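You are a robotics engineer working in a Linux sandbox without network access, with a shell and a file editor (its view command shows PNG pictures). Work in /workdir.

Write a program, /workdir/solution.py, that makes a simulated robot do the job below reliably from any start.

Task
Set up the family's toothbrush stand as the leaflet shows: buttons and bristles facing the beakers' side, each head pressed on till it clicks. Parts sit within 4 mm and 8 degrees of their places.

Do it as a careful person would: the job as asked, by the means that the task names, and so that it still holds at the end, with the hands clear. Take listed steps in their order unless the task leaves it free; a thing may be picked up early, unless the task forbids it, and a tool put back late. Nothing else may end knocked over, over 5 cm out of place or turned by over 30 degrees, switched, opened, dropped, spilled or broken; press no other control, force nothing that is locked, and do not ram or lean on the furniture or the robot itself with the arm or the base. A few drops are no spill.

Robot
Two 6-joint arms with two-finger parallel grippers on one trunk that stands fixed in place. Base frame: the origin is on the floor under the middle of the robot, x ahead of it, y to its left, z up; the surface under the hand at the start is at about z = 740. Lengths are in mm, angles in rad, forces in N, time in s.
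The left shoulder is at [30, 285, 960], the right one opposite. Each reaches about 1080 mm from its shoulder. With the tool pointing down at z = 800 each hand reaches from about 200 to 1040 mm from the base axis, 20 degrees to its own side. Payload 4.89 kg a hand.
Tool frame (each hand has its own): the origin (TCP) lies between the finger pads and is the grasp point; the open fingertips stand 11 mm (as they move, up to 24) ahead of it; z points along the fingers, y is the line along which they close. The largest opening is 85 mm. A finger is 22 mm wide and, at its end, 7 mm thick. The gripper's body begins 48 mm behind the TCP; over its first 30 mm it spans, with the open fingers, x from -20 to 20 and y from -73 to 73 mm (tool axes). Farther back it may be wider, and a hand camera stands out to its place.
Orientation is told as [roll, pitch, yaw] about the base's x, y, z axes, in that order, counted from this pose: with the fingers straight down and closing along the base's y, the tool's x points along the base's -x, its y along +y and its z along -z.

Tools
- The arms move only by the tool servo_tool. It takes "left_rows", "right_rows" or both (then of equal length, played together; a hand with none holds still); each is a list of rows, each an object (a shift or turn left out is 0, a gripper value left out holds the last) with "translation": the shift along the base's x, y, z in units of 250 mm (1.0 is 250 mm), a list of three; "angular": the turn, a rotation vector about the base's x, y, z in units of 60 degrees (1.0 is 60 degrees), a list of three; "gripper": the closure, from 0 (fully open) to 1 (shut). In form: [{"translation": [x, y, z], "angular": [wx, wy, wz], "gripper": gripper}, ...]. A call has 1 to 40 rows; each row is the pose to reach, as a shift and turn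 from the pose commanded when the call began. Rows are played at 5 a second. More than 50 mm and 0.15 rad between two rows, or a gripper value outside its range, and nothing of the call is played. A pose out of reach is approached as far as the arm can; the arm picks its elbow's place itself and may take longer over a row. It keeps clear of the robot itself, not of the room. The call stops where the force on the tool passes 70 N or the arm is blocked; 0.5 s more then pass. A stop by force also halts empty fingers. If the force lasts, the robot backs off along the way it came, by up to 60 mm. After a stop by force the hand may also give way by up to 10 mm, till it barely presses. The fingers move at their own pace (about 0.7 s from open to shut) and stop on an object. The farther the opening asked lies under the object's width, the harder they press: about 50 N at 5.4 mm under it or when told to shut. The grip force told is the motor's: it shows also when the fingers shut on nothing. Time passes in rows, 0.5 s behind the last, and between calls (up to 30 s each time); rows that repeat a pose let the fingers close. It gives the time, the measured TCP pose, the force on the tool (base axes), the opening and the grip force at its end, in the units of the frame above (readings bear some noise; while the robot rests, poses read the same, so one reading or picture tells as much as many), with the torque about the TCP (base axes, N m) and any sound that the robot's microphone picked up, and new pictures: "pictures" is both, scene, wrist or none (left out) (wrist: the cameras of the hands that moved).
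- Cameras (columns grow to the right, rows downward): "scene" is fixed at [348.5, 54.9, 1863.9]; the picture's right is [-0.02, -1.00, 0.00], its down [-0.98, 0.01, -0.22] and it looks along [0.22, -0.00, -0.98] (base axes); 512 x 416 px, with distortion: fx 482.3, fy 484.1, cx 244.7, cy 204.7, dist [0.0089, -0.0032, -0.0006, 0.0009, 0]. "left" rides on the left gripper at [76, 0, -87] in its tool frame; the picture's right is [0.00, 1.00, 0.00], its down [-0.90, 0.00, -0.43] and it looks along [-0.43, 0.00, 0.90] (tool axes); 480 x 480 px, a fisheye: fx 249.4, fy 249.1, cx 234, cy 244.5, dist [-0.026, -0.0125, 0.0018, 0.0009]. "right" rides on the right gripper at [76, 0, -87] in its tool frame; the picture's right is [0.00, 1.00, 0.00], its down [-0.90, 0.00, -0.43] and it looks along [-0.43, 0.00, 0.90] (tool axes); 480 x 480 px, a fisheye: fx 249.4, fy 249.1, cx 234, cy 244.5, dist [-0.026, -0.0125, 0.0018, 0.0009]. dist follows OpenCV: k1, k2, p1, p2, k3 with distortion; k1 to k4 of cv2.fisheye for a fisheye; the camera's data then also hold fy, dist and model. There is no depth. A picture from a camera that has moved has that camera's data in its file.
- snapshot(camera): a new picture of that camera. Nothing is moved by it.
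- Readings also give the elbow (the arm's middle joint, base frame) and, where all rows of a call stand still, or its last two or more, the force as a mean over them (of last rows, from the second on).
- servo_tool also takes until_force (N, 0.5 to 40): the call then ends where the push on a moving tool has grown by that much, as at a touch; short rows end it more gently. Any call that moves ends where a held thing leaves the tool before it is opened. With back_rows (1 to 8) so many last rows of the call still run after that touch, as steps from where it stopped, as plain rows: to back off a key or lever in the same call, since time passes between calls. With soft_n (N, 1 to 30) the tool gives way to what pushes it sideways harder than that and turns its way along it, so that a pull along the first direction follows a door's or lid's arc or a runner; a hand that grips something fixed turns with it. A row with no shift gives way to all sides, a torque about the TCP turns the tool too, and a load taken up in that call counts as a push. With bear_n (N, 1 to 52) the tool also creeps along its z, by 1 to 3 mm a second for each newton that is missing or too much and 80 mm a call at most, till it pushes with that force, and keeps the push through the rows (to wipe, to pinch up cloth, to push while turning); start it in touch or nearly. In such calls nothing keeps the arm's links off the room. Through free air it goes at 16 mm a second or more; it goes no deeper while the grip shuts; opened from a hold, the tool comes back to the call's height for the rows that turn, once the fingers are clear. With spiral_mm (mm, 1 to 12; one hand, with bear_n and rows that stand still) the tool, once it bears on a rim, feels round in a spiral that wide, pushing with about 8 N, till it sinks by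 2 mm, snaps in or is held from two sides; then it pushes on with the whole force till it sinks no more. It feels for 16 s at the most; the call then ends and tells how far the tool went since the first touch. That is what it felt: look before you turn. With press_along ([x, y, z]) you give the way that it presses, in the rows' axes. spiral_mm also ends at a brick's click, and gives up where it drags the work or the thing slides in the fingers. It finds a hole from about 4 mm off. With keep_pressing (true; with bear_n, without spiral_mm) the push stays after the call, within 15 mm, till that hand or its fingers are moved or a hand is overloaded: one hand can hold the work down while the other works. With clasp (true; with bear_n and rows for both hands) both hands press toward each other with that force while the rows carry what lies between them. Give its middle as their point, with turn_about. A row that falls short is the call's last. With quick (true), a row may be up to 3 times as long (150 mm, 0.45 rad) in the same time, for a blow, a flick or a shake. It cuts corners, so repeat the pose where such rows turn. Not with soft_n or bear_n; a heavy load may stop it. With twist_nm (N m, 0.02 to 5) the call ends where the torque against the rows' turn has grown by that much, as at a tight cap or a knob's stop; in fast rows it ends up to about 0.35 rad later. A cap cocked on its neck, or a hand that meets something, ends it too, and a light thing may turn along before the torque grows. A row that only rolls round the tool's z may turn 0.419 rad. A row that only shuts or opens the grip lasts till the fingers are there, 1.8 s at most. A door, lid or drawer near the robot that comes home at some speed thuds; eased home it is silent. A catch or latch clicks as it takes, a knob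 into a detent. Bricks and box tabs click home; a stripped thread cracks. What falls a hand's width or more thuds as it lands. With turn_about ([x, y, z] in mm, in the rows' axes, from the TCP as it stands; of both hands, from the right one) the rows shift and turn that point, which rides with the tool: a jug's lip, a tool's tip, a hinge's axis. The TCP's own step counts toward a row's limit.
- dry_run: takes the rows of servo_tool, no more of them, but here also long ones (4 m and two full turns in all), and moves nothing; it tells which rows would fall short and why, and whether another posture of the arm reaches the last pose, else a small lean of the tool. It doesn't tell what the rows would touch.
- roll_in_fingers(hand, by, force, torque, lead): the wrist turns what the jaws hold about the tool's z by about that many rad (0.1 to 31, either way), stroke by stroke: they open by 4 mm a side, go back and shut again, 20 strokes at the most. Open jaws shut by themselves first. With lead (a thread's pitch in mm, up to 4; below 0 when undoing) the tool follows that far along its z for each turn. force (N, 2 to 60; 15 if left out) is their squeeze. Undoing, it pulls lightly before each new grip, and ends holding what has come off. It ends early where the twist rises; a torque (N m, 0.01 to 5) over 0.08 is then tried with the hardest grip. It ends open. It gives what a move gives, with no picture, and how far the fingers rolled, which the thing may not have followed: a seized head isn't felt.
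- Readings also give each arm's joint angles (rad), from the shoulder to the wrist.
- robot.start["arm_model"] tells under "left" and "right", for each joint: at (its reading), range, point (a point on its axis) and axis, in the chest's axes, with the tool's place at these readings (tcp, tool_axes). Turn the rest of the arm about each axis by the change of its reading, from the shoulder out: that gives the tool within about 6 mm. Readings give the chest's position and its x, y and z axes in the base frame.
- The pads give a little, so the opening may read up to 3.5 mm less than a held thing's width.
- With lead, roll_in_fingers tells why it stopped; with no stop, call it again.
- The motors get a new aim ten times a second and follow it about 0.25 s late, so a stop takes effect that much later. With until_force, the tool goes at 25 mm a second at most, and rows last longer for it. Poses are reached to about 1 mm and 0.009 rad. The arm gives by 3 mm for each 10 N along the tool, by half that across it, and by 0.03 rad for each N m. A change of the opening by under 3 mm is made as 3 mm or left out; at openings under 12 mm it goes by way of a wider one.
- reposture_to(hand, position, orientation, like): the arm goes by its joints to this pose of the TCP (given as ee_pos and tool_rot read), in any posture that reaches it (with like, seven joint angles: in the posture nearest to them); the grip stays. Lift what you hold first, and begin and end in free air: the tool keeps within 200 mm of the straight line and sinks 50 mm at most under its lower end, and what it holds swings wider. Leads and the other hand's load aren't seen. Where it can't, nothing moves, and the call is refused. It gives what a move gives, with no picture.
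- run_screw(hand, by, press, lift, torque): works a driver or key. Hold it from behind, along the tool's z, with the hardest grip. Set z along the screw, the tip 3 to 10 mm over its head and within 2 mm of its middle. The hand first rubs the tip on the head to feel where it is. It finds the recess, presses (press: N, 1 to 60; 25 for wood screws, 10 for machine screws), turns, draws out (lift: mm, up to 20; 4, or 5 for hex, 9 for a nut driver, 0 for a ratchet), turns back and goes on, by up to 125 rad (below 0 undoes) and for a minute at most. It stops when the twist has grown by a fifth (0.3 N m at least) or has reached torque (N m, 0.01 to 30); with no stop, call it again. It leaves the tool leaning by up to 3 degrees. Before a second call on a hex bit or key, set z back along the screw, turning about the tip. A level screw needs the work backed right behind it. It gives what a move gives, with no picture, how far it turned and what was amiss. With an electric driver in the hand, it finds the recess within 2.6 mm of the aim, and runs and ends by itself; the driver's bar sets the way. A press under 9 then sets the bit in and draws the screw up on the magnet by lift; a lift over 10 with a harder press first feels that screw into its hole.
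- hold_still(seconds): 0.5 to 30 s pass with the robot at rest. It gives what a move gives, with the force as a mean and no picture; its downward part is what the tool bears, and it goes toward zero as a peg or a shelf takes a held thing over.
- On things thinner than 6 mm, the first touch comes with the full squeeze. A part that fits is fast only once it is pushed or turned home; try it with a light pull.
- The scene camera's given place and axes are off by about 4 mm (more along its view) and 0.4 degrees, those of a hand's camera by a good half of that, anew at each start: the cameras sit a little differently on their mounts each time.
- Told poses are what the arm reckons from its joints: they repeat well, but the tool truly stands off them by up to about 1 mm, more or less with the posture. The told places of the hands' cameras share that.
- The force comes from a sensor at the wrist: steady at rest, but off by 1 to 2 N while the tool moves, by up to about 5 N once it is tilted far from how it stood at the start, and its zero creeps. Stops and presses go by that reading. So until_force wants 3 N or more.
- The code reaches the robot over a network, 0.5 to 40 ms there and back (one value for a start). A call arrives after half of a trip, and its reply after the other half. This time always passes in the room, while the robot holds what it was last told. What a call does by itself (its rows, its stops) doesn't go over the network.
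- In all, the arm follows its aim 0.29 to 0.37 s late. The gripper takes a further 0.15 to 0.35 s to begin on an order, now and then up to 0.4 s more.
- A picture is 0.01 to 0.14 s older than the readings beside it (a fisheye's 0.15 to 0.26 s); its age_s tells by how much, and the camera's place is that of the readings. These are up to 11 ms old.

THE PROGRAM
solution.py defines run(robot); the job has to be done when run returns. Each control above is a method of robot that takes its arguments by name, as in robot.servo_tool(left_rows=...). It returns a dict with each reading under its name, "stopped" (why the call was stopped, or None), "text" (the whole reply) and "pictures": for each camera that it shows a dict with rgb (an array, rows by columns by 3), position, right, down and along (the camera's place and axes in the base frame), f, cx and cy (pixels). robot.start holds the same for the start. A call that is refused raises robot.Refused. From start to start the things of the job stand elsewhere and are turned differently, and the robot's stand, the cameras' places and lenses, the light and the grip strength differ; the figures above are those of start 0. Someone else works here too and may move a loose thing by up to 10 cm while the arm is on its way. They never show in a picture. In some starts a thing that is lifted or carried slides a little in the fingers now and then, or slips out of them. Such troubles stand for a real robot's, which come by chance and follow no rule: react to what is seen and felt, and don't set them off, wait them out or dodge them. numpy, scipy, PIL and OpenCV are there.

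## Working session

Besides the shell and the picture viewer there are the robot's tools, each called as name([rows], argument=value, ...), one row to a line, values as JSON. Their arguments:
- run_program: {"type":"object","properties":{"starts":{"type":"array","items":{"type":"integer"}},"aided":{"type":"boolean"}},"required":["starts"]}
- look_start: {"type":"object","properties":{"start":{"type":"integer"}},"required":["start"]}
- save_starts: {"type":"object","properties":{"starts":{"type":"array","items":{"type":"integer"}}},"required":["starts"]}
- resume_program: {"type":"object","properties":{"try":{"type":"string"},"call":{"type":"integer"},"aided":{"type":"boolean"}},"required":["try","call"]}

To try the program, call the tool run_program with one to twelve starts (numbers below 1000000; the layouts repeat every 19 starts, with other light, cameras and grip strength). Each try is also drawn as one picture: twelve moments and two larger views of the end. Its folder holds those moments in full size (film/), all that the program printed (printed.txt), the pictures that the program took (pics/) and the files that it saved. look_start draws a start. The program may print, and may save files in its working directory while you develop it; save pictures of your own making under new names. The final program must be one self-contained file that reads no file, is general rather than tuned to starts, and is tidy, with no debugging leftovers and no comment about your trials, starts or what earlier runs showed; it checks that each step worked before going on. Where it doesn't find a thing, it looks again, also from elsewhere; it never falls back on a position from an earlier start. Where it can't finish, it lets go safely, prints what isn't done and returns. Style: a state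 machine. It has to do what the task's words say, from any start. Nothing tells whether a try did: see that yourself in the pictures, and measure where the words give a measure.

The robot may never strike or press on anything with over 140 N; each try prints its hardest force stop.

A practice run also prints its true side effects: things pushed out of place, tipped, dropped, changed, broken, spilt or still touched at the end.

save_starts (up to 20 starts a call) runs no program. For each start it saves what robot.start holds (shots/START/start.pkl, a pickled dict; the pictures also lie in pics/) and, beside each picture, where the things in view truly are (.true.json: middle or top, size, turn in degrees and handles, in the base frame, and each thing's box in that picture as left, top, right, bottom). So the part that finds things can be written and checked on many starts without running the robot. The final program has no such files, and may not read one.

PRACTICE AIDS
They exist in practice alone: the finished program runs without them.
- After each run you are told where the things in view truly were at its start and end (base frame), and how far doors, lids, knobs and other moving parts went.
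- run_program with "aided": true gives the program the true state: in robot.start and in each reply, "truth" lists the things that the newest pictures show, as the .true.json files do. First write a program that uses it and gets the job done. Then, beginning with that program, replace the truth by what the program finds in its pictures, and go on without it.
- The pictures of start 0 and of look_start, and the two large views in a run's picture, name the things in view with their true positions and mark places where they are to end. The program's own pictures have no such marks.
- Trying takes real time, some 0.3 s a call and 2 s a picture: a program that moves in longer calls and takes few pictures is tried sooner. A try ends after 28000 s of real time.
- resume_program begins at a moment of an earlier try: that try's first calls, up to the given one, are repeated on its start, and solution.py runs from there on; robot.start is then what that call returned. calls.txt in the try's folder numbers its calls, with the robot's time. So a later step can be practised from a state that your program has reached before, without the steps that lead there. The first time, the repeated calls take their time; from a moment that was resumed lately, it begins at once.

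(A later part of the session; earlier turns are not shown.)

View /workdir/v/a.png

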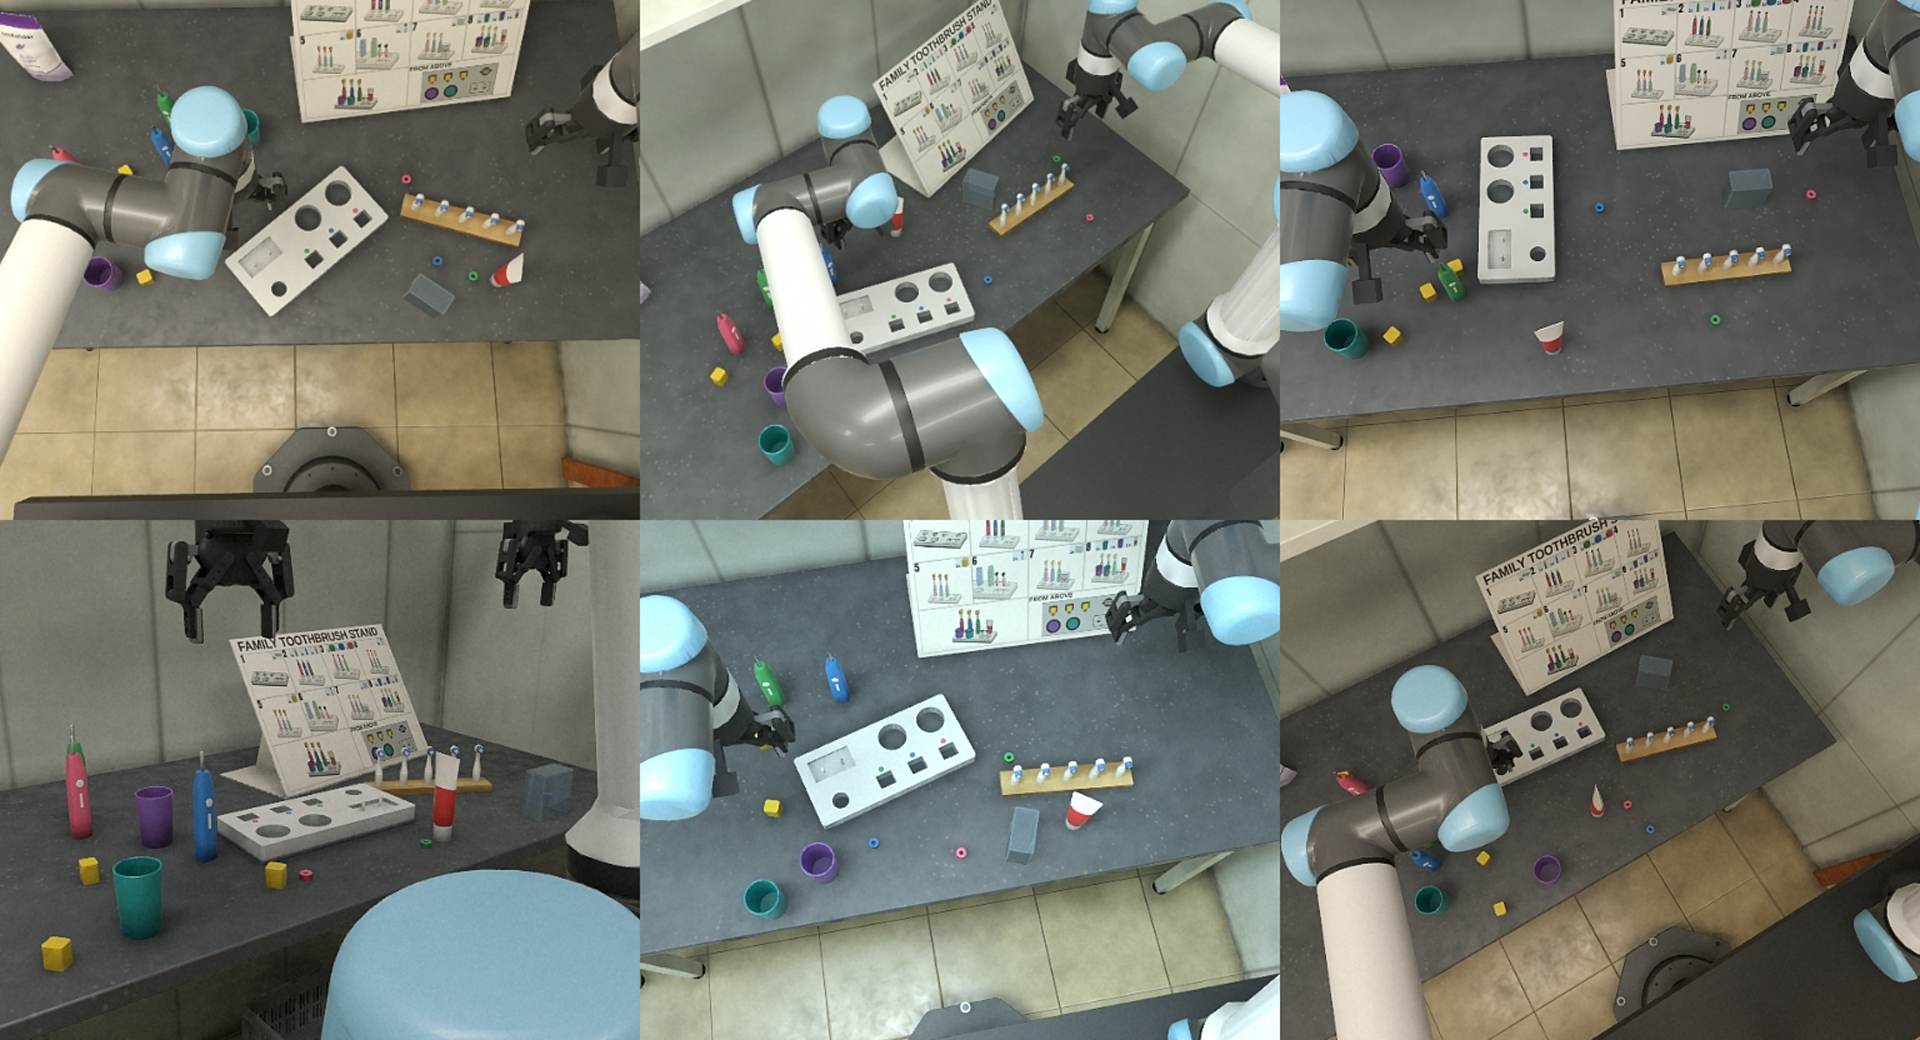

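View /workdir/v/b.png

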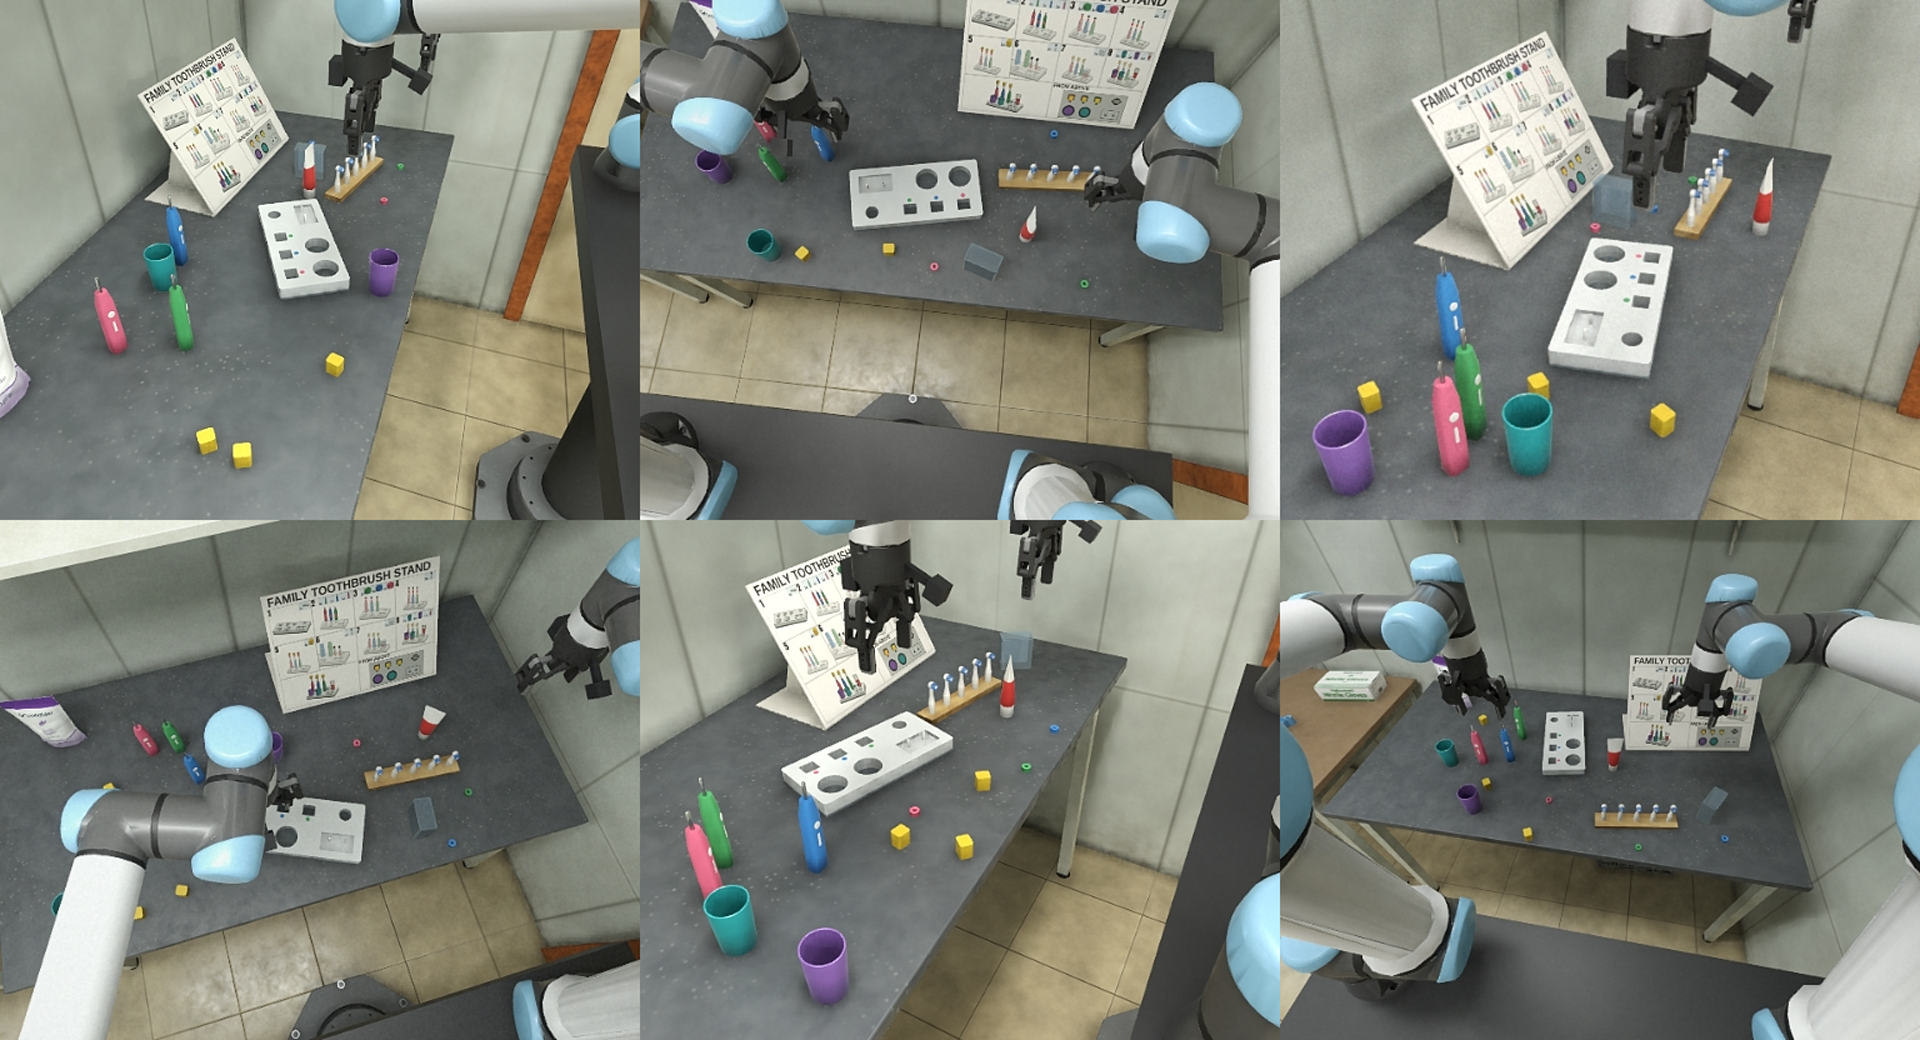

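View /workdir/v/c.png

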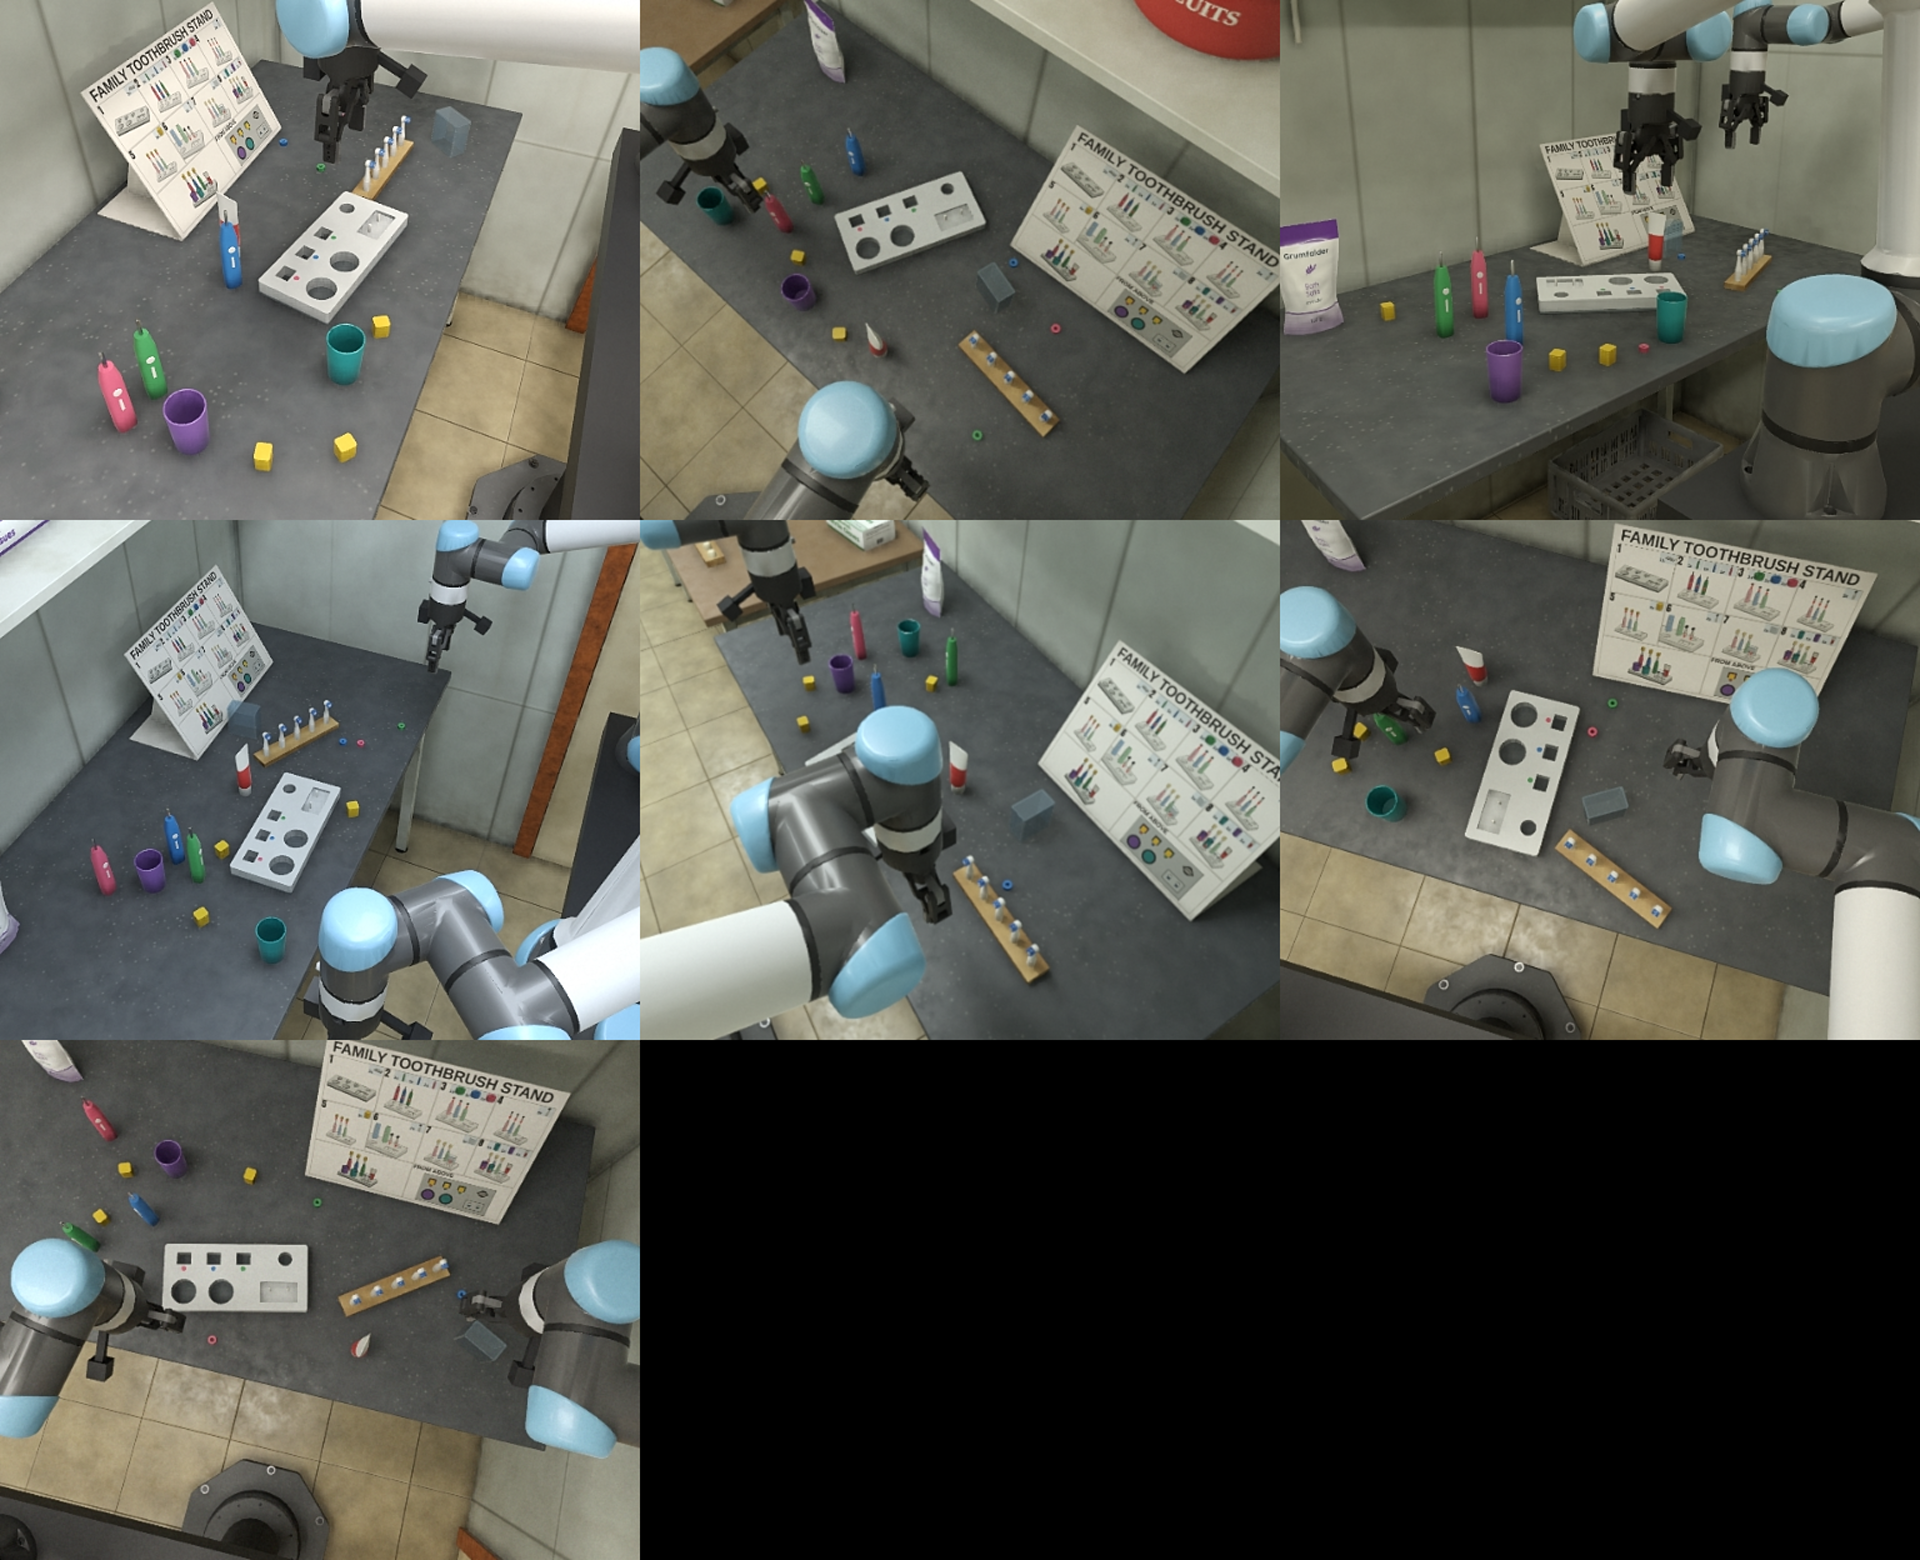

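View /workdir/v/d.png

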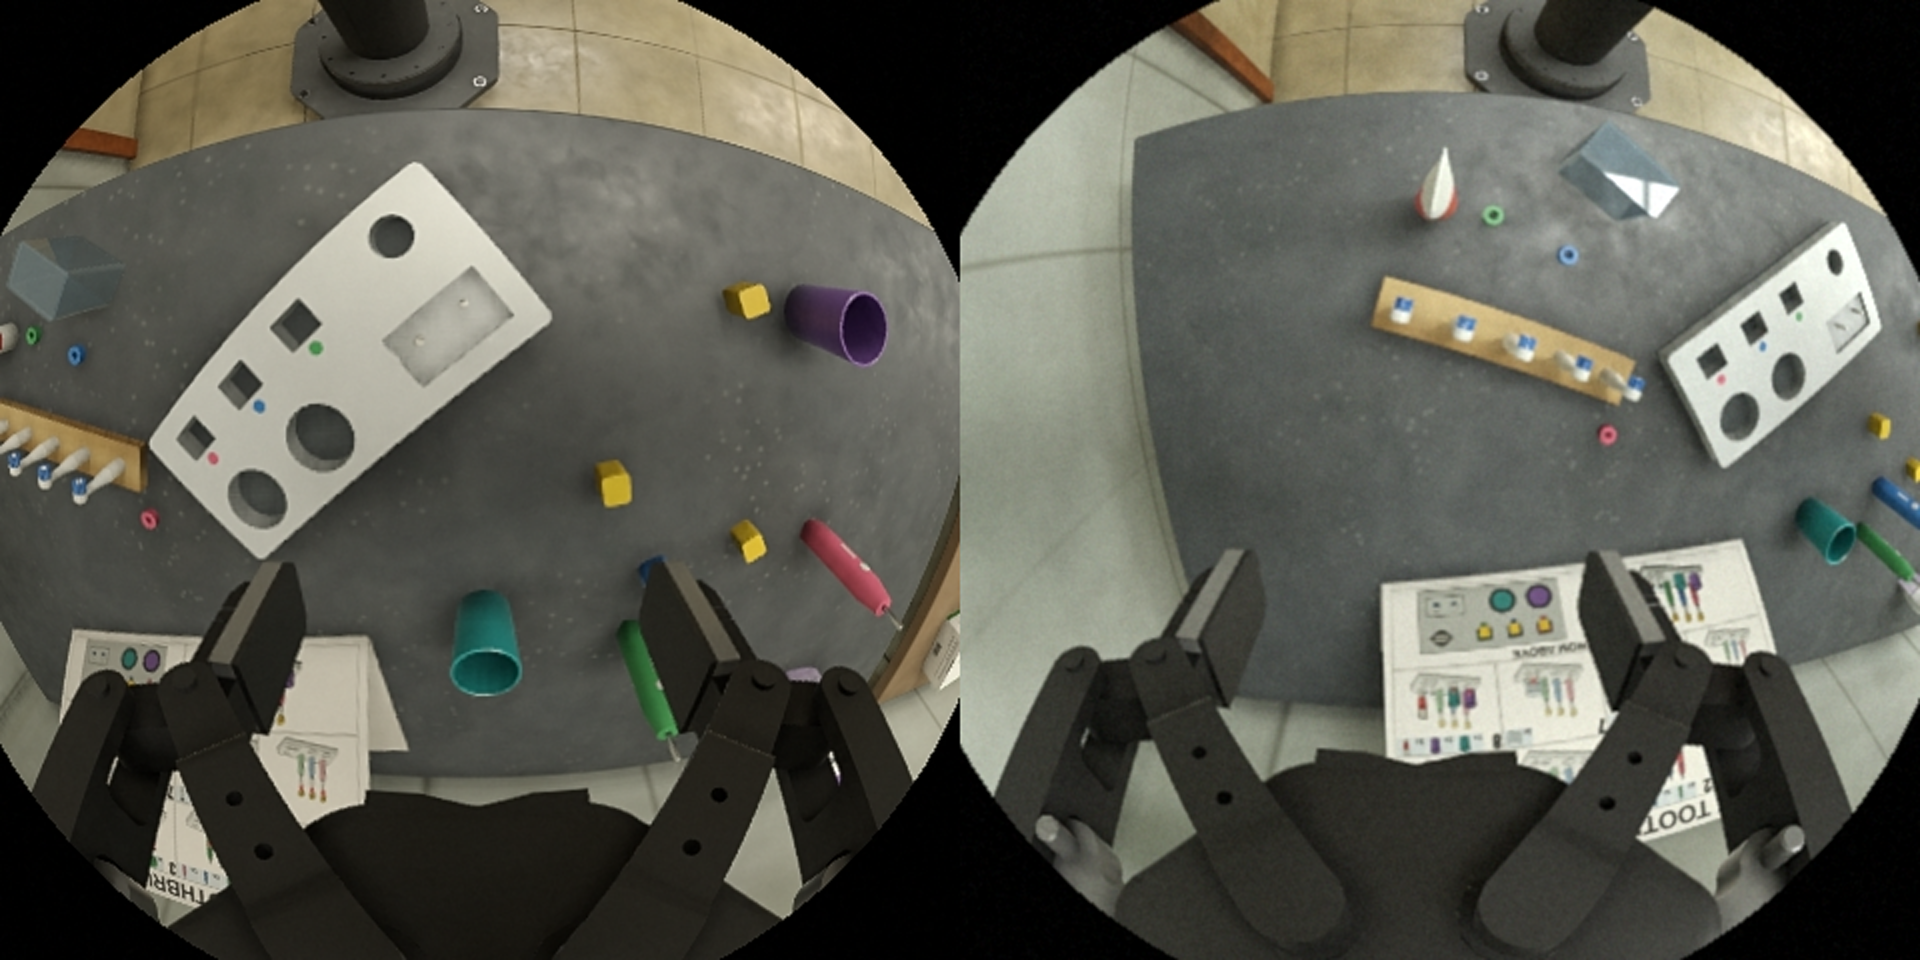

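```bash
cd /workdir; cat > tr.py <<'E'
import json,pickle,numpy as np
def truth(s):
    T={}
    for c in ('scene','left','right'):
        for t in json.load(open(f'shots/{s}/pics/000_{c}.true.json'))['things']:
            T[(t['name'],tuple(t['centre']))]=t
    return sorted(T.values(),key=lambda t:t['name'])
if __name__=='__main__':
  for s in range(19):
    st=pickle.load(open(f'shots/{s}/start.pkl','rb'))
    print('==',s,st['left_ee_pos'],st['left_tool_rot'],st['right_ee_pos'],st['right_tool_rot'],st['pictures']['scene']['position'],st['chest position'])
    print('; '.join(f"{t['name'].replace('toothbrush ','').replace('marker ','').replace('rinsing ','').replace('toothpaste ','')} {int(t['centre'][0])},{int(t['centre'][1])},{int(t['foot_top_z'][0])}@{int(t['yaw'])}" for t in truth(s)))
E
python3 tr.py; python3 -c "
from tr import *
for s in range(19): print(sorted({(t['name'].split()[-1],tuple(t['size'])) for t in truth(s)}))
" | sort | uniq -c
```

```text
== 0 [615.0, 159.5, 1001.3] [0.0, -0.002, -0.002] [664.3, -307.5, 1076.7] [-0.002, 0.0, 0.0] [ 348.5   54.9 1863.9] [-0.1, -0.0, 959.8]
blue ring 571,-188,740@-80; blue handle 784,321,740@-64; brush head 672,-148,754@-106; brush head 659,-192,754@-106; clear hood 499,-159,740@54; green ring 541,-253,740@99; green handle 855,312,740@-106; head cover 547,361,740@25; head cover 695,267,740@-77; head cover 752,406,740@123; pink ring 734,-137,740@141; pink handle 751,493,740@-99; purple beaker 548,429,740@78; red tube 534,-300,740@-10; teal beaker 824,171,740@-137; stand 612,58,740@129
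== 1 [642.3, 76.3, 1009.9] [0.0, 0.0, 0.0] [551.7, -390.4, 1051.5] [-0.001, 0.0, 0.0] [ -19.9  428.1 2035.7] [0.0, 0.2, 960.0]
blue ring 533,-148,740@156; blue handle 742,120,740@-68; brush head 619,-269,754@-90; brush head 619,-315,754@-90; clear hood 714,-282,740@-150; green ring 686,-505,740@128; green handle 775,240,740@-122; head cover 687,279,740@-173; head cover 444,6,740@-85; head cover 697,412,740@-156; pink ring 512,-439,740@-62; pink handle 734,351,740@-51; purple beaker 584,331,740@101; red tube 764,-73,740@-147; teal beaker 494,397,740@-108; stand 590,50,740@70
== 2 [550.2, 228.3, 1092.7] [0.0, 0.0, 0.0] [661.4, -360.2, 1091.0] [-0.004, -0.002, 0.0] [ 227.4   22.7 1846.7] [-0.1, -0.2, 960.2]
blue ring 761,-59,740@-168; blue handle 780,239,740@-88; brush head 614,-183,754@-88; brush head 616,-229,754@-88; clear hood 758,-330,740@90; green ring 526,-240,740@55; green handle 614,210,740@-62; head cover 619,259,740@115; head cover 661,210,740@17; head cover 545,320,740@47; pink ring 752,-462,740@25; pink handle 768,409,740@-108; purple beaker 863,320,740@-105; red tube 504,48,740@105; teal beaker 537,388,740@-94; stand 771,94,740@177
== 3 [613.4, 215.2, 1071.8] [0.0, 0.0, -0.002] [668.9, -363.4, 1081.0] [-0.005, 0.0, 0.0] [ -84.9  601.3 1155.9] [0.0, -0.1, 960.0]
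blue ring 632,-421,740@41; blue handle 742,198,740@-80; brush head 821,-190,754@-117; brush head 801,-231,754@-117; clear hood 584,-351,740@90; green ring 598,-91,740@157; green handle 989,298,740@-59; head cover 591,448,740@-48; head cover 619,159,740@129; head cover 768,356,740@-96; pink ring 612,116,740@174; pink handle 924,318,740@-84; purple beaker 835,233,740@-14; red tube 606,-133,740@179; teal beaker 609,348,740@161; stand 746,-1,740@-90
== 4 [551.5, 252.9, 1042.8] [0.0, -0.002, 0.0] [649.4, -331.4, 1019.5] [0.0, 0.0, 0.0] [ 176.4   53.9 1847.5] [0.0, -0.0, 959.8]
blue ring 485,122,740@-180; blue handle 772,141,740@-95; brush head 546,-135,754@-95; brush head 541,-181,754@-95; clear hood 445,-123,740@-20; green ring 598,-137,740@-28; green handle 785,260,740@-92; head cover 574,283,740@164; head cover 706,289,740@98; head cover 720,372,740@-82; pink ring 442,-22,740@75; pink handle 702,441,740@-83; purple beaker 455,209,740@89; red tube 463,-222,740@-125; teal beaker 411,299,740@-69; stand 627,80,740@106
== 5 [622.8, 204.9, 1068.3] [0.0, -0.002, 0.0] [671.0, -352.8, 1055.3] [-0.004, -0.002, 0.0] [ 324.7  175.9 1837.9] [0.0, 0.0, 960.1]
blue ring 458,-52,740@37; blue handle 623,390,740@-85; brush head 635,-103,754@-104; brush head 623,-147,754@-104; clear hood 766,-249,740@-130; green ring 618,-361,740@-22; green handle 676,379,740@-109; head cover 898,484,740@165; head cover 469,307,740@-100; head cover 579,291,740@-156; pink ring 531,-38,740@-130; pink handle 842,459,740@-101; purple beaker 483,184,740@-152; red tube 552,27,740@-17; teal beaker 546,415,740@180; stand 767,66,740@86
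== 6 [587.6, 84.8, 1049.2] [0.0, 0.002, 0.0] [552.8, -418.7, 1011.3] [-0.002, 0.0, 0.002] [ 417.3  859.8 1435.1] [0.1, 0.0, 959.8]
blue ring 844,-448,740@-149; blue handle 936,134,740@-88; brush head 700,-209,754@-104; brush head 689,-254,754@-104; clear hood 797,-289,740@6; green ring 583,-394,740@-33; green handle 816,332,740@-62; head cover 559,304,740@-104; head cover 636,499,740@115; head cover 693,495,740@130; pink ring 589,-218,740@-127; pink handle 923,375,740@-110; purple beaker 530,86,740@-126; red tube 767,-190,740@84; teal beaker 932,205,740@-121; stand 718,19,740@-59
== 7 [613.3, 159.6, 1083.1] [0.0, 0.0, 0.0] [547.4, -368.8, 1060.9] [-0.003, -0.001, 0.0] [ 200.9 -113.  1869.2] [0.0, 0.2, 959.9]
blue ring 845,-304,740@105; blue handle 732,219,740@-116; brush head 715,-206,754@-86; brush head 718,-252,754@-86; clear hood 504,-161,740@-108; green ring 489,-388,740@137; green handle 670,320,740@-122; head cover 488,231,740@55; head cover 518,45,740@-173; head cover 874,365,740@154; pink ring 493,-58,740@-140; pink handle 765,360,740@-63; purple beaker 659,454,740@116; red tube 585,-254,740@4; teal beaker 489,305,740@110; stand 653,2,740@102
== 8 [627.4, 276.7, 1053.5] [0.0, 0.0, -0.002] [587.7, -277.1, 1074.2] [0.0, 0.0, 0.0] [ 432.7  873.5 1365.8] [-0.1, -0.1, 959.9]
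blue ring 790,-196,740@-63; blue handle 900,295,740@-110; brush head 701,-151,754@-90; brush head 701,-197,754@-90; clear hood 841,-135,740@-2; green ring 756,-339,740@61; green handle 799,404,740@-84; head cover 757,319,740@-126; head cover 941,419,740@58; head cover 597,306,740@-116; pink ring 859,-88,740@-166; pink handle 790,457,740@-111; purple beaker 885,519,740@1; red tube 591,-201,740@-90; teal beaker 717,415,740@14; stand 737,110,740@103
== 9 [551.4, 101.0, 1080.0] [0.0, 0.0, 0.0] [639.0, -461.9, 1092.6] [0.0, -0.002, -0.001] [ 292.    90.6 1873.6] [-0.0, 0.0, 959.8]
blue ring 460,-306,740@-50; blue handle 780,225,740@-68; brush head 655,-185,754@-94; brush head 651,-231,754@-94; clear hood 528,-249,740@171; green ring 565,-390,740@-101; green handle 874,257,740@-73; head cover 502,415,740@88; head cover 805,435,740@-73; head cover 523,314,740@-21; pink ring 763,-174,740@-72; pink handle 885,321,740@-72; purple beaker 791,36,740@67; red tube 741,-344,740@46; teal beaker 549,541,740@101; stand 592,22,740@-113
== 10 [605.3, 178.8, 1028.0] [0.0, -0.002, -0.002] [527.4, -190.0, 1022.7] [0.0, -0.002, -0.002] [ 171.4  820.1 1386.5] [0.2, 0.1, 960.0]
blue ring 463,-185,740@-34; blue handle 642,341,740@-90; brush head 700,-112,754@-104; brush head 689,-157,754@-104; clear hood 648,-416,740@34; green ring 462,-36,740@-124; green handle 770,400,740@-48; head cover 510,48,740@-52; head cover 560,239,740@-14; head cover 463,212,740@-133; pink ring 578,167,740@171; pink handle 731,459,740@-53; purple beaker 501,499,740@-111; red tube 573,-199,740@-68; teal beaker 646,500,740@-163; stand 717,89,740@-108
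== 11 [524.1, 346.4, 1052.1] [0.0, 0.002, 0.0] [606.0, -136.1, 1022.4] [0.002, 0.0, -0.002] [  -8.7   13.1 1502.1] [-0.2, -0.0, 960.1]
blue ring 472,-288,740@-57; blue handle 666,382,740@-66; brush head 471,44,754@-81; brush head 478,-1,754@-81; clear hood 552,-251,740@148; green ring 407,-59,740@77; green handle 776,374,740@-114; head cover 393,241,740@-60; head cover 542,416,740@126; head cover 833,543,740@62; pink ring 519,214,740@92; pink handle 640,466,740@-86; purple beaker 459,425,740@104; red tube 682,39,740@101; teal beaker 622,572,740@129; stand 768,219,740@11
== 12 [552.7, 91.8, 1041.6] [0.0, 0.0, 0.0] [528.3, -359.6, 1047.1] [0.0, 0.0, 0.0] [ 308.2  758.7 1488.1] [-0.1, -0.2, 959.9]
blue ring 831,-283,740@58; blue handle 722,141,740@-129; brush head 598,-183,754@-94; brush head 595,-229,754@-94; clear hood 497,-420,740@141; green ring 718,-229,740@17; green handle 716,377,740@-121; head cover 527,410,740@-163; head cover 435,355,740@-38; head cover 459,140,740@-57; pink ring 745,-441,740@52; pink handle 725,438,740@-114; purple beaker 629,422,740@113; red tube 757,81,740@164; teal beaker 483,236,740@-101; stand 585,10,740@-98
== 13 [662.6, 274.4, 1000.6] [0.0, 0.0, 0.0] [520.5, -207.7, 1077.3] [0.0, 0.0, 0.0] [ 527.7 -306.1 1844.3] [0.1, 0.1, 960.0]
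blue ring 967,-117,740@-57; blue handle 917,280,740@-74; brush head 775,-169,754@-97; brush head 769,-214,754@-97; clear hood 887,-128,740@73; green ring 655,-279,740@150; green handle 806,297,740@-66; head cover 682,223,740@-152; head cover 623,44,740@43; head cover 744,408,740@83; pink ring 911,-267,740@165; pink handle 714,299,740@-68; purple beaker 627,152,740@-5; red tube 651,-35,740@-105; teal beaker 645,422,740@-79; stand 893,104,740@-27
== 14 [535.8, 163.4, 1022.7] [0.0, -0.002, -0.004] [658.2, -276.2, 1031.0] [0.0, 0.0, 0.0] [-262.8 1057.8 1288.6] [-0.1, -0.0, 960.0]
blue ring 785,-240,740@-17; blue handle 666,357,740@-81; brush head 576,-180,754@-71; brush head 591,-224,754@-71; clear hood 834,-247,740@-84; green ring 488,-205,740@28; green handle 789,419,740@-94; head cover 513,280,740@-170; head cover 554,354,740@-156; head cover 932,456,740@-102; pink ring 501,203,740@-119; pink handle 819,321,740@-113; purple beaker 536,474,740@112; red tube 775,-134,740@7; teal beaker 502,131,740@-29; stand 711,79,740@53
== 15 [408.3, 584.1, 1038.1] [0.0, 0.0, 0.0] [549.8, -328.7, 999.0] [0.0, 0.0, 0.0] [ 287.3  976.8 1939.7] [-0.0, -0.1, 959.9]
blue ring 736,-252,740@45; blue handle 919,219,740@-122; brush head 879,-128,754@-118; brush head 858,-169,754@-118; clear hood 974,-196,740@-175; green ring 624,-363,740@21; green handle 855,243,740@-76; head cover 632,-48,740@-55; head cover 799,330,740@151; head cover 841,167,740@-22; pink ring 694,-264,740@37; pink handle 1007,341,740@-94; purple beaker 931,292,740@-170; red tube 879,-11,740@-95; teal beaker 643,340,740@-45; stand 737,63,740@-88
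== 16 [608.1, 186.7, 1048.0] [0.0, -0.002, 0.0] [571.9, -307.7, 1006.7] [0.0, 0.002, -0.002] [ 443.4 -612.1 1665.1] [0.1, 0.1, 959.9]
blue ring 770,-271,740@-15; blue handle 766,225,740@-132; brush head 715,-225,754@-89; brush head 715,-271,754@-89; clear hood 880,-188,740@-178; green ring 786,13,740@-171; green handle 965,242,740@-109; head cover 665,403,740@72; head cover 914,251,740@125; head cover 603,286,740@-7; pink ring 670,-151,740@-114; pink handle 819,442,740@-98; purple beaker 738,360,740@146; red tube 809,-38,740@104; teal beaker 934,393,740@-14; stand 650,36,740@99
== 17 [569.2, 202.6, 1006.2] [0.0, -0.002, 0.0] [597.0, -268.1, 1041.7] [0.0, -0.002, 0.0] [ 350.9 -159.7 1858. ] [-0.1, -0.0, 960.0]
blue ring 770,-292,740@-49; blue handle 679,160,740@-72; brush head 490,-90,754@-112; brush head 473,-133,754@-112; clear hood 574,-128,740@122; green ring 780,-87,740@124; green handle 600,282,740@-50; head cover 586,187,740@-140; head cover 588,353,740@69; head cover 515,362,740@-143; pink ring 713,-66,740@83; pink handle 722,416,740@-91; purple beaker 646,466,740@-126; red tube 756,173,740@-91; teal beaker 467,244,740@-166; stand 600,33,740@-179
== 18 [523.1, 202.3, 1059.5] [0.0, 0.0, 0.0] [633.3, -306.3, 1087.9] [-0.002, 0.0, 0.0] [ 472.1  -58.7 1856.2] [-0.0, -0.1, 959.9]
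blue ring 738,-322,740@-40; blue handle 746,340,740@-115; brush head 667,-110,754@-55; brush head 694,-147,754@-55; clear hood 645,-365,740@-118; green ring 862,10,740@-63; green handle 664,444,740@-98; head cover 883,160,740@85; head cover 835,419,740@-158; head cover 723,439,740@143; pink ring 531,151,740@15; pink handle 907,480,740@-53; purple beaker 868,321,740@108; red tube 578,-140,740@-13; teal beaker 580,345,740@147; stand 663,134,740@-77
     19 [('beaker', (54.0, 54.0, 80.0)), ('cover', (21.0, 24.0, 27.0)), ('handle', (28.0, 24.0, 159.0)), ('head', (14.0, 20.0, 69.0)), ('hood', (74.0, 40.0, 78.0)), ('ring', (16.0, 16.0, 9.0)), ('stand', (290.0, 136.0, 41.0)), ('tube', (48.0, 32.0, 132.0))]
```

look_start(start=3)

```text
t: 0.0
left_ee_pos: [613.4, 215.2, 1071.8]
left_tool_rot: [0.0, 0.0, -0.002]
left_contact_force: [0.0, 0.0, 0.0]
left_torque: [0.0, 0.0, 0.0]
left_finger_gap: 85.2
left_grip_force: 0.0
left_joint angles: [0.126, 0.208, 0.0, 1.522, 1.731, 1.571, 0.124]
left_elbow: [146.1, 402.1, 1376.1]
right_ee_pos: [668.9, -363.4, 1081.0]
right_tool_rot: [-0.005, 0.0, 0.0]
right_contact_force: [0.0, 0.0, 0.0]
right_torque: [0.0, 0.0, 0.0]
right_finger_gap: 85.2
right_grip_force: 0.1
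right_joint angles: [-0.126, 0.257, 0.0, 1.436, 1.695, 1.576, -0.126]
right_elbow: [168.0, -427.0, 1371.0]
chest position: [0.0, -0.1, 960.0]
chest axes: [[1.0, -0.0002, 0.0], [0.0002, 1.0, 0.0], [0.0, 0.0, 1.0]]
pictures: runs/002_start3/pics/000_scene.png, runs/002_start3/pics/000_right.png, runs/002_start3/pics/000_left.png
```

```bash
cd /workdir; cat > base.py <<'E'
import numpy as np, cv2, pickle, json
from scipy.spatial.transform import Rotation as Rot
DOWN=np.diag([-1.,1,-1])
CAM_AT=np.array([76.,0,-87])
def rpy(r): return Rot.from_euler('xyz',r).as_matrix()@DOWN
def Rz(a): return Rot.from_euler('z',a).as_matrix()
def Ry(a): return Rot.from_euler('y',a).as_matrix()
def Rx(a): return Rot.from_euler('x',a).as_matrix()
class Cam:
    def __init__(s,p):
        s.p=np.array(p['position'],float)
        M=np.array([p['right'],p['down'],p['along']],float)
        u,_,v=np.linalg.svd(M); s.R=u@v
        s.fx,s.fy,s.cx,s.cy=p['f'],p.get('fy',p['f']),p['cx'],p['cy']
        s.d=np.array(p.get('dist',[0]*5),float); s.fish=p.get('model')=='fisheye'
        s.rgb=p.get('rgb')
        s.K=np.array([[s.fx,0,s.cx],[0,s.fy,s.cy],[0,0,1]])
    def proj(s,P):
        q=(np.asarray(P,float)-s.p)@s.R.T
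        x,y,z=q[...,0],q[...,1],q[...,2]
        if s.fish:
            r=np.hypot(x,y)+1e-9; t=np.arctan2(r,z); t2=t*t
            k=t*(1+t2*(s.d[0]+t2*(s.d[1]+t2*(s.d[2]+t2*s.d[3]))))/r
            return np.stack([s.fx*x*k+s.cx,s.fy*y*k+s.cy],-1)
        x=x/z;y=y/z;r2=x*x+y*y;k1,k2,p1,p2,k3=s.d
        k=1+r2*(k1+r2*(k2+r2*k3))
        return np.stack([s.fx*(x*k+2*p1*x*y+p2*(r2+2*x*x))+s.cx,s.fy*(y*k+p1*(r2+2*y*y)+2*p2*x*y)+s.cy],-1)
    def ray(s,uv):
        uv=np.asarray(uv,float)
        x=(uv[...,0]-s.cx)/s.fx;y=(uv[...,1]-s.cy)/s.fy
        if s.fish:
            td=np.hypot(x,y)+1e-9;t=td.copy()
            for _ in range(8):
                t2=t*t;t=td/(1+t2*(s.d[0]+t2*(s.d[1]+t2*(s.d[2]+t2*s.d[3]))))
            q=np.stack([x/td*np.sin(t),y/td*np.sin(t),np.cos(t)],-1)
        else:
            u=cv2.undistortPoints(uv.reshape(-1,1,2),s.K,s.d).reshape(uv.shape)
            q=np.concatenate([u,np.ones(u.shape[:-1]+(1,))],-1);q/=np.linalg.norm(q,axis=-1,keepdims=True)
        return q@s.R
    def at_z(s,uv,z):
        d=s.ray(uv);return s.p+d*((z-s.p[2])/d[...,2])[...,None]
def load(f):
    p=json.load(open(f+'.json'));p['rgb']=cv2.imread(f+'.png')[...,::-1].copy();return Cam(p)
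class Arm:
    def __init__(s,robot,hand):
        s.r=robot;s.h=hand;s.take(robot.start)
    def take(s,o):
        s.o=o;s.p=np.array(o[s.h+'_ee_pos']);s.R=rpy(o[s.h+'_tool_rot']);s.gap=o[s.h+'_finger_gap'];s.F=np.array(o[s.h+'_contact_force']);s.T=np.array(o[s.h+'_torque'])
        return o
    def go(s,p=None,R=None,g=None,step=40,hold=1,**kw):
        p=s.p if p is None else np.array(p,float);R=s.R if R is None else R
        d=p-s.p;w=Rot.from_matrix(R@s.R.T).as_rotvec()
        n=int(max(1,np.ceil(np.linalg.norm(d)/step),np.ceil(np.linalg.norm(w)/.13)))
        rows=[dict(translation=list(d*min(1,(k+1)/n)/250),angular=list(w*min(1,(k+1)/n)/(np.pi/3))) for k in range(n+hold)]
        if g is not None:
            for r in rows:r['gripper']=g
        o=s.take(s.r.servo_tool(**{s.h+'_rows':rows},**kw))
        if o['stopped']: print('stopped',o['stopped'])
        return o
    def snap(s):
        return Cam(s.r.snapshot(camera=s.h)['pictures'][s.h])
E
python3 -c "
from base import *
c=load('shots/0/pics/000_scene');print(c.at_z([[301/1.25,121/1.25],[511/1.25,96/1.25]],740))
for s,pts in ((13,[(1011-640,244),(1183-640,371),(1076-640,125)]),(17,[(1594-1280,675-520),(1613-1280,523-520),(1876-1280,573-520)]),(18,[(306,1175-1040),(499,1223-1040),(570,1093-1040)])):
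  c=load(f'shots/{s}/pics/000_scene');print(c.at_z(np.array(pts)/1.25,740),c.at_z(np.array(pts)/1.25,990))
"
cat > t1.py <<'E'
def run(robot):
    A=Arm(robot,'right')
    A.go([640,-200,1080])
    k=0
    for p,pitch in (([800,-190,1010],-55),([850,-130,1040],-55),([850,-260,1040],-55),([850,-260,960],-55),([850,-130,960],-55),([820,-130,900],-55),([820,-260,900],-55)):
        A.go(p,Ry(np.radians(pitch))@DOWN)
        print(A.o['text'])
        c=A.snap()
        print(c.p,c.R[2])
    A.go([700,-200,1080],DOWN)
E
cat base.py t1.py > solution.py
```

```text
[[ 876.97664126   56.76098771  740.        ]
 [ 924.31670118 -369.0769181   740.        ]]
[[1002.32372669  -81.49924997  740.        ]
 [1005.95190644 -499.33078668  740.        ]
 [1340.49244134   -9.08820273  740.        ]] [[ 894.87472581 -132.34610998  990.        ]
 [ 897.68153008 -455.58570231  990.        ]
 [1156.48618368  -76.32803731  990.        ]]
[[ 824.1495729   -36.66741395  740.        ]
 [1163.82410359   20.9810616   740.        ]
 [1201.85238158 -527.94360499  740.        ]] [[ 718.32453424  -64.17917291  990.        ]
 [ 982.04322175  -19.42168026  990.        ]
 [1011.56785976 -445.59932838  990.        ]]
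[[ 922.32215233   47.56434279  740.        ]
 [ 911.82771632 -371.9913124   740.        ]
 [1238.83146214 -472.25789171  740.        ]] [[ 821.48400676   23.76387182  990.        ]
 [ 813.34005364 -301.82214191  990.        ]
 [1067.10339769 -379.63159452  990.        ]]
```

run_program(starts=[0], aided=true)

```text
start 0: the program ran to its end; ended at 16 s after 16 calls; force stops 0; side effects: none; picture: runs/003_start0/film.png
truly, at the start (base frame, mm): toothbrush stand middle [612.0, 58.0, 760.0], turned 129.0 degrees; pink toothbrush handle middle [751.0, 493.0, 819.0], turned -99.0 degrees; pink marker ring middle [734.0, -137.0, 744.0], turned 141.0 degrees; head cover middle [547.0, 361.0, 753.0], turned 25.0 degrees; blue toothbrush handle middle [784.0, 321.0, 819.0], turned -64.0 degrees; blue marker ring middle [571.0, -188.0, 744.0], turned -80.0 degrees; head cover middle [695.0, 267.0, 753.0], turned -77.0 degrees; green toothbrush handle middle [855.0, 312.0, 819.0], turned -106.0 degrees; green marker ring middle [541.0, -253.0, 744.0], turned 99.0 degrees; head cover middle [752.0, 406.0, 753.0], turned 123.0 degrees; purple rinsing beaker middle [548.0, 429.0, 780.0], turned 78.0 degrees; teal rinsing beaker middle [824.0, 171.0, 780.0], turned -137.0 degrees; clear hood middle [499.0, -159.0, 779.0], turned 54.0 degrees; red toothpaste tube middle [534.0, -300.0, 806.0], turned -10.0 degrees; brush head middle [672.0, -148.0, 788.0], turned -106.0 degrees; brush head middle [659.0, -192.0, 788.0], turned -106.0 degrees
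truly, at the end (base frame, mm): toothbrush stand middle [612.0, 58.0, 760.0], turned 129.0 degrees; pink toothbrush handle middle [751.0, 493.0, 819.0], turned -99.0 degrees; pink marker ring middle [734.0, -137.0, 744.0], turned 141.0 degrees; head cover middle [547.0, 361.0, 753.0], turned 25.0 degrees; blue toothbrush handle middle [784.0, 321.0, 819.0], turned -64.0 degrees; blue marker ring middle [571.0, -188.0, 744.0], turned -80.0 degrees; head cover middle [695.0, 267.0, 753.0], turned -77.0 degrees; green toothbrush handle middle [855.0, 312.0, 819.0], turned -106.0 degrees; green marker ring middle [541.0, -253.0, 744.0], turned 99.0 degrees; head cover middle [752.0, 406.0, 753.0], turned 123.0 degrees; purple rinsing beaker middle [548.0, 429.0, 780.0], turned 78.0 degrees; teal rinsing beaker middle [824.0, 171.0, 780.0], turned -137.0 degrees; clear hood middle [499.0, -159.0, 779.0], turned 54.0 degrees; red toothpaste tube middle [534.0, -300.0, 806.0], turned -10.0 degrees; brush head middle [672.0, -148.0, 788.0], turned -106.0 degrees; brush head middle [659.0, -192.0, 788.0], turned -106.0 degrees
0.9863932   0.00179593 -0.16439351]
t: 10.5
left_ee_pos: [615.0, 159.8, 1001.3]
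left_tool_rot: [0.0, -0.002, 0.0]
left_contact_force: [0.5, -0.7, 0.2]
left_torque: [0.1, 0.07, 0.01]
left_finger_gap: 85.1
left_grip_force: 0.0
left_joint angles: [0.218, 0.3, 0.0, 1.588, 1.89, 1.571, 0.218]
left_elbow: [180.9, 386.2, 1365.9]
right_ee_pos: [849.8, -130.4, 959.8]
right_tool_rot: [-0.007, -0.965, 0.005]
right_contact_force: [0.9, -0.4, 0.9]
right_torque: [0.03, 0.2, 0.05]
right_finger_gap: 85.1
right_grip_force: 0.2
right_joint angles: [0.251, 0.749, 0.0, 1.532, 3.231, 1.78, 0.143]
right_elbow: [338.0, -340.8, 1272.2]
right joints allow a turn about the tool's z of: [2.793, -3.142]
chest position: [-0.1, -0.0, 959.8]
chest axes: [[1.0, 0.0001, 0.0], [-0.0001, 1.0, 0.0], [0.0, 0.0, 1.0]]
[ 734.7 -130.3  946.9] [ 0.98709945 -0.0019698  -0.16009618]
t: 11.9
left_ee_pos: [615.0, 159.5, 1001.3]
left_tool_rot: [0.0, -0.002, -0.002]
left_contact_force: [0.4, -0.7, 0.3]
left_torque: [0.1, 0.06, 0.01]
left_finger_gap: 85.1
left_grip_force: 0.0
left_joint angles: [0.218, 0.3, 0.0, 1.588, 1.89, 1.571, 0.218]
left_elbow: [180.9, 386.2, 1365.9]
right_ee_pos: [820.3, -129.7, 900.0]
right_tool_rot: [-0.005, -0.958, 0.004]
right_contact_force: [1.1, -0.2, 1.2]
right_torque: [0.01, 0.26, 0.04]
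right_finger_gap: 85.1
right_grip_force: 0.0
right_joint angles: [0.264, 0.801, 0.0, 1.632, 3.374, 1.789, 0.152]
right_elbow: [353.0, -334.0, 1256.1]
right joints allow a turn about the tool's z of: [2.793, -3.142]
chest position: [-0.1, -0.0, 959.8]
chest axes: [[1.0, 0.0, 0.0], [0.0, 1.0, 0.0], [0.0, 0.0, 1.0]]
[ 705.3 -129.3  887.6] [ 0.98597375 -0.00155999 -0.16689317]
t: 13.6
left_ee_pos: [615.0, 159.6, 1001.3]
left_tool_rot: [0.0, -0.002, -0.002]
left_contact_force: [0.6, -0.7, 0.2]
left_torque: [0.1, 0.09, 0.0]
left_finger_gap: 85.1
left_grip_force: 0.0
left_joint angles: [0.218, 0.3, 0.0, 1.588, 1.89, 1.571, 0.216]
left_elbow: [180.9, 386.2, 1365.9]
right_ee_pos: [820.5, -260.2, 900.5]
right_tool_rot: [0.009, -0.959, -0.007]
right_contact_force: [1.1, 0.2, 0.6]
right_torque: [-0.04, 0.19, -0.03]
right_finger_gap: 85.1
right_grip_force: 0.0
right_joint angles: [0.045, 0.73, 0.0, 1.791, 3.478, 1.604, 0.03]
right_elbow: [342.9, -399.9, 1276.8]
right joints allow a turn about the tool's z of: [2.967, -2.967]
chest position: [-0.1, -0.0, 959.8]
chest axes: [[1.0, -0.0001, 0.0], [0.0001, 1.0, 0.0], [0.0, 0.0, 1.0]]
[ 705.5 -259.8  888.4] [ 9.86007509e-01  1.29984195e-04 -1.66700855e-01]
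```

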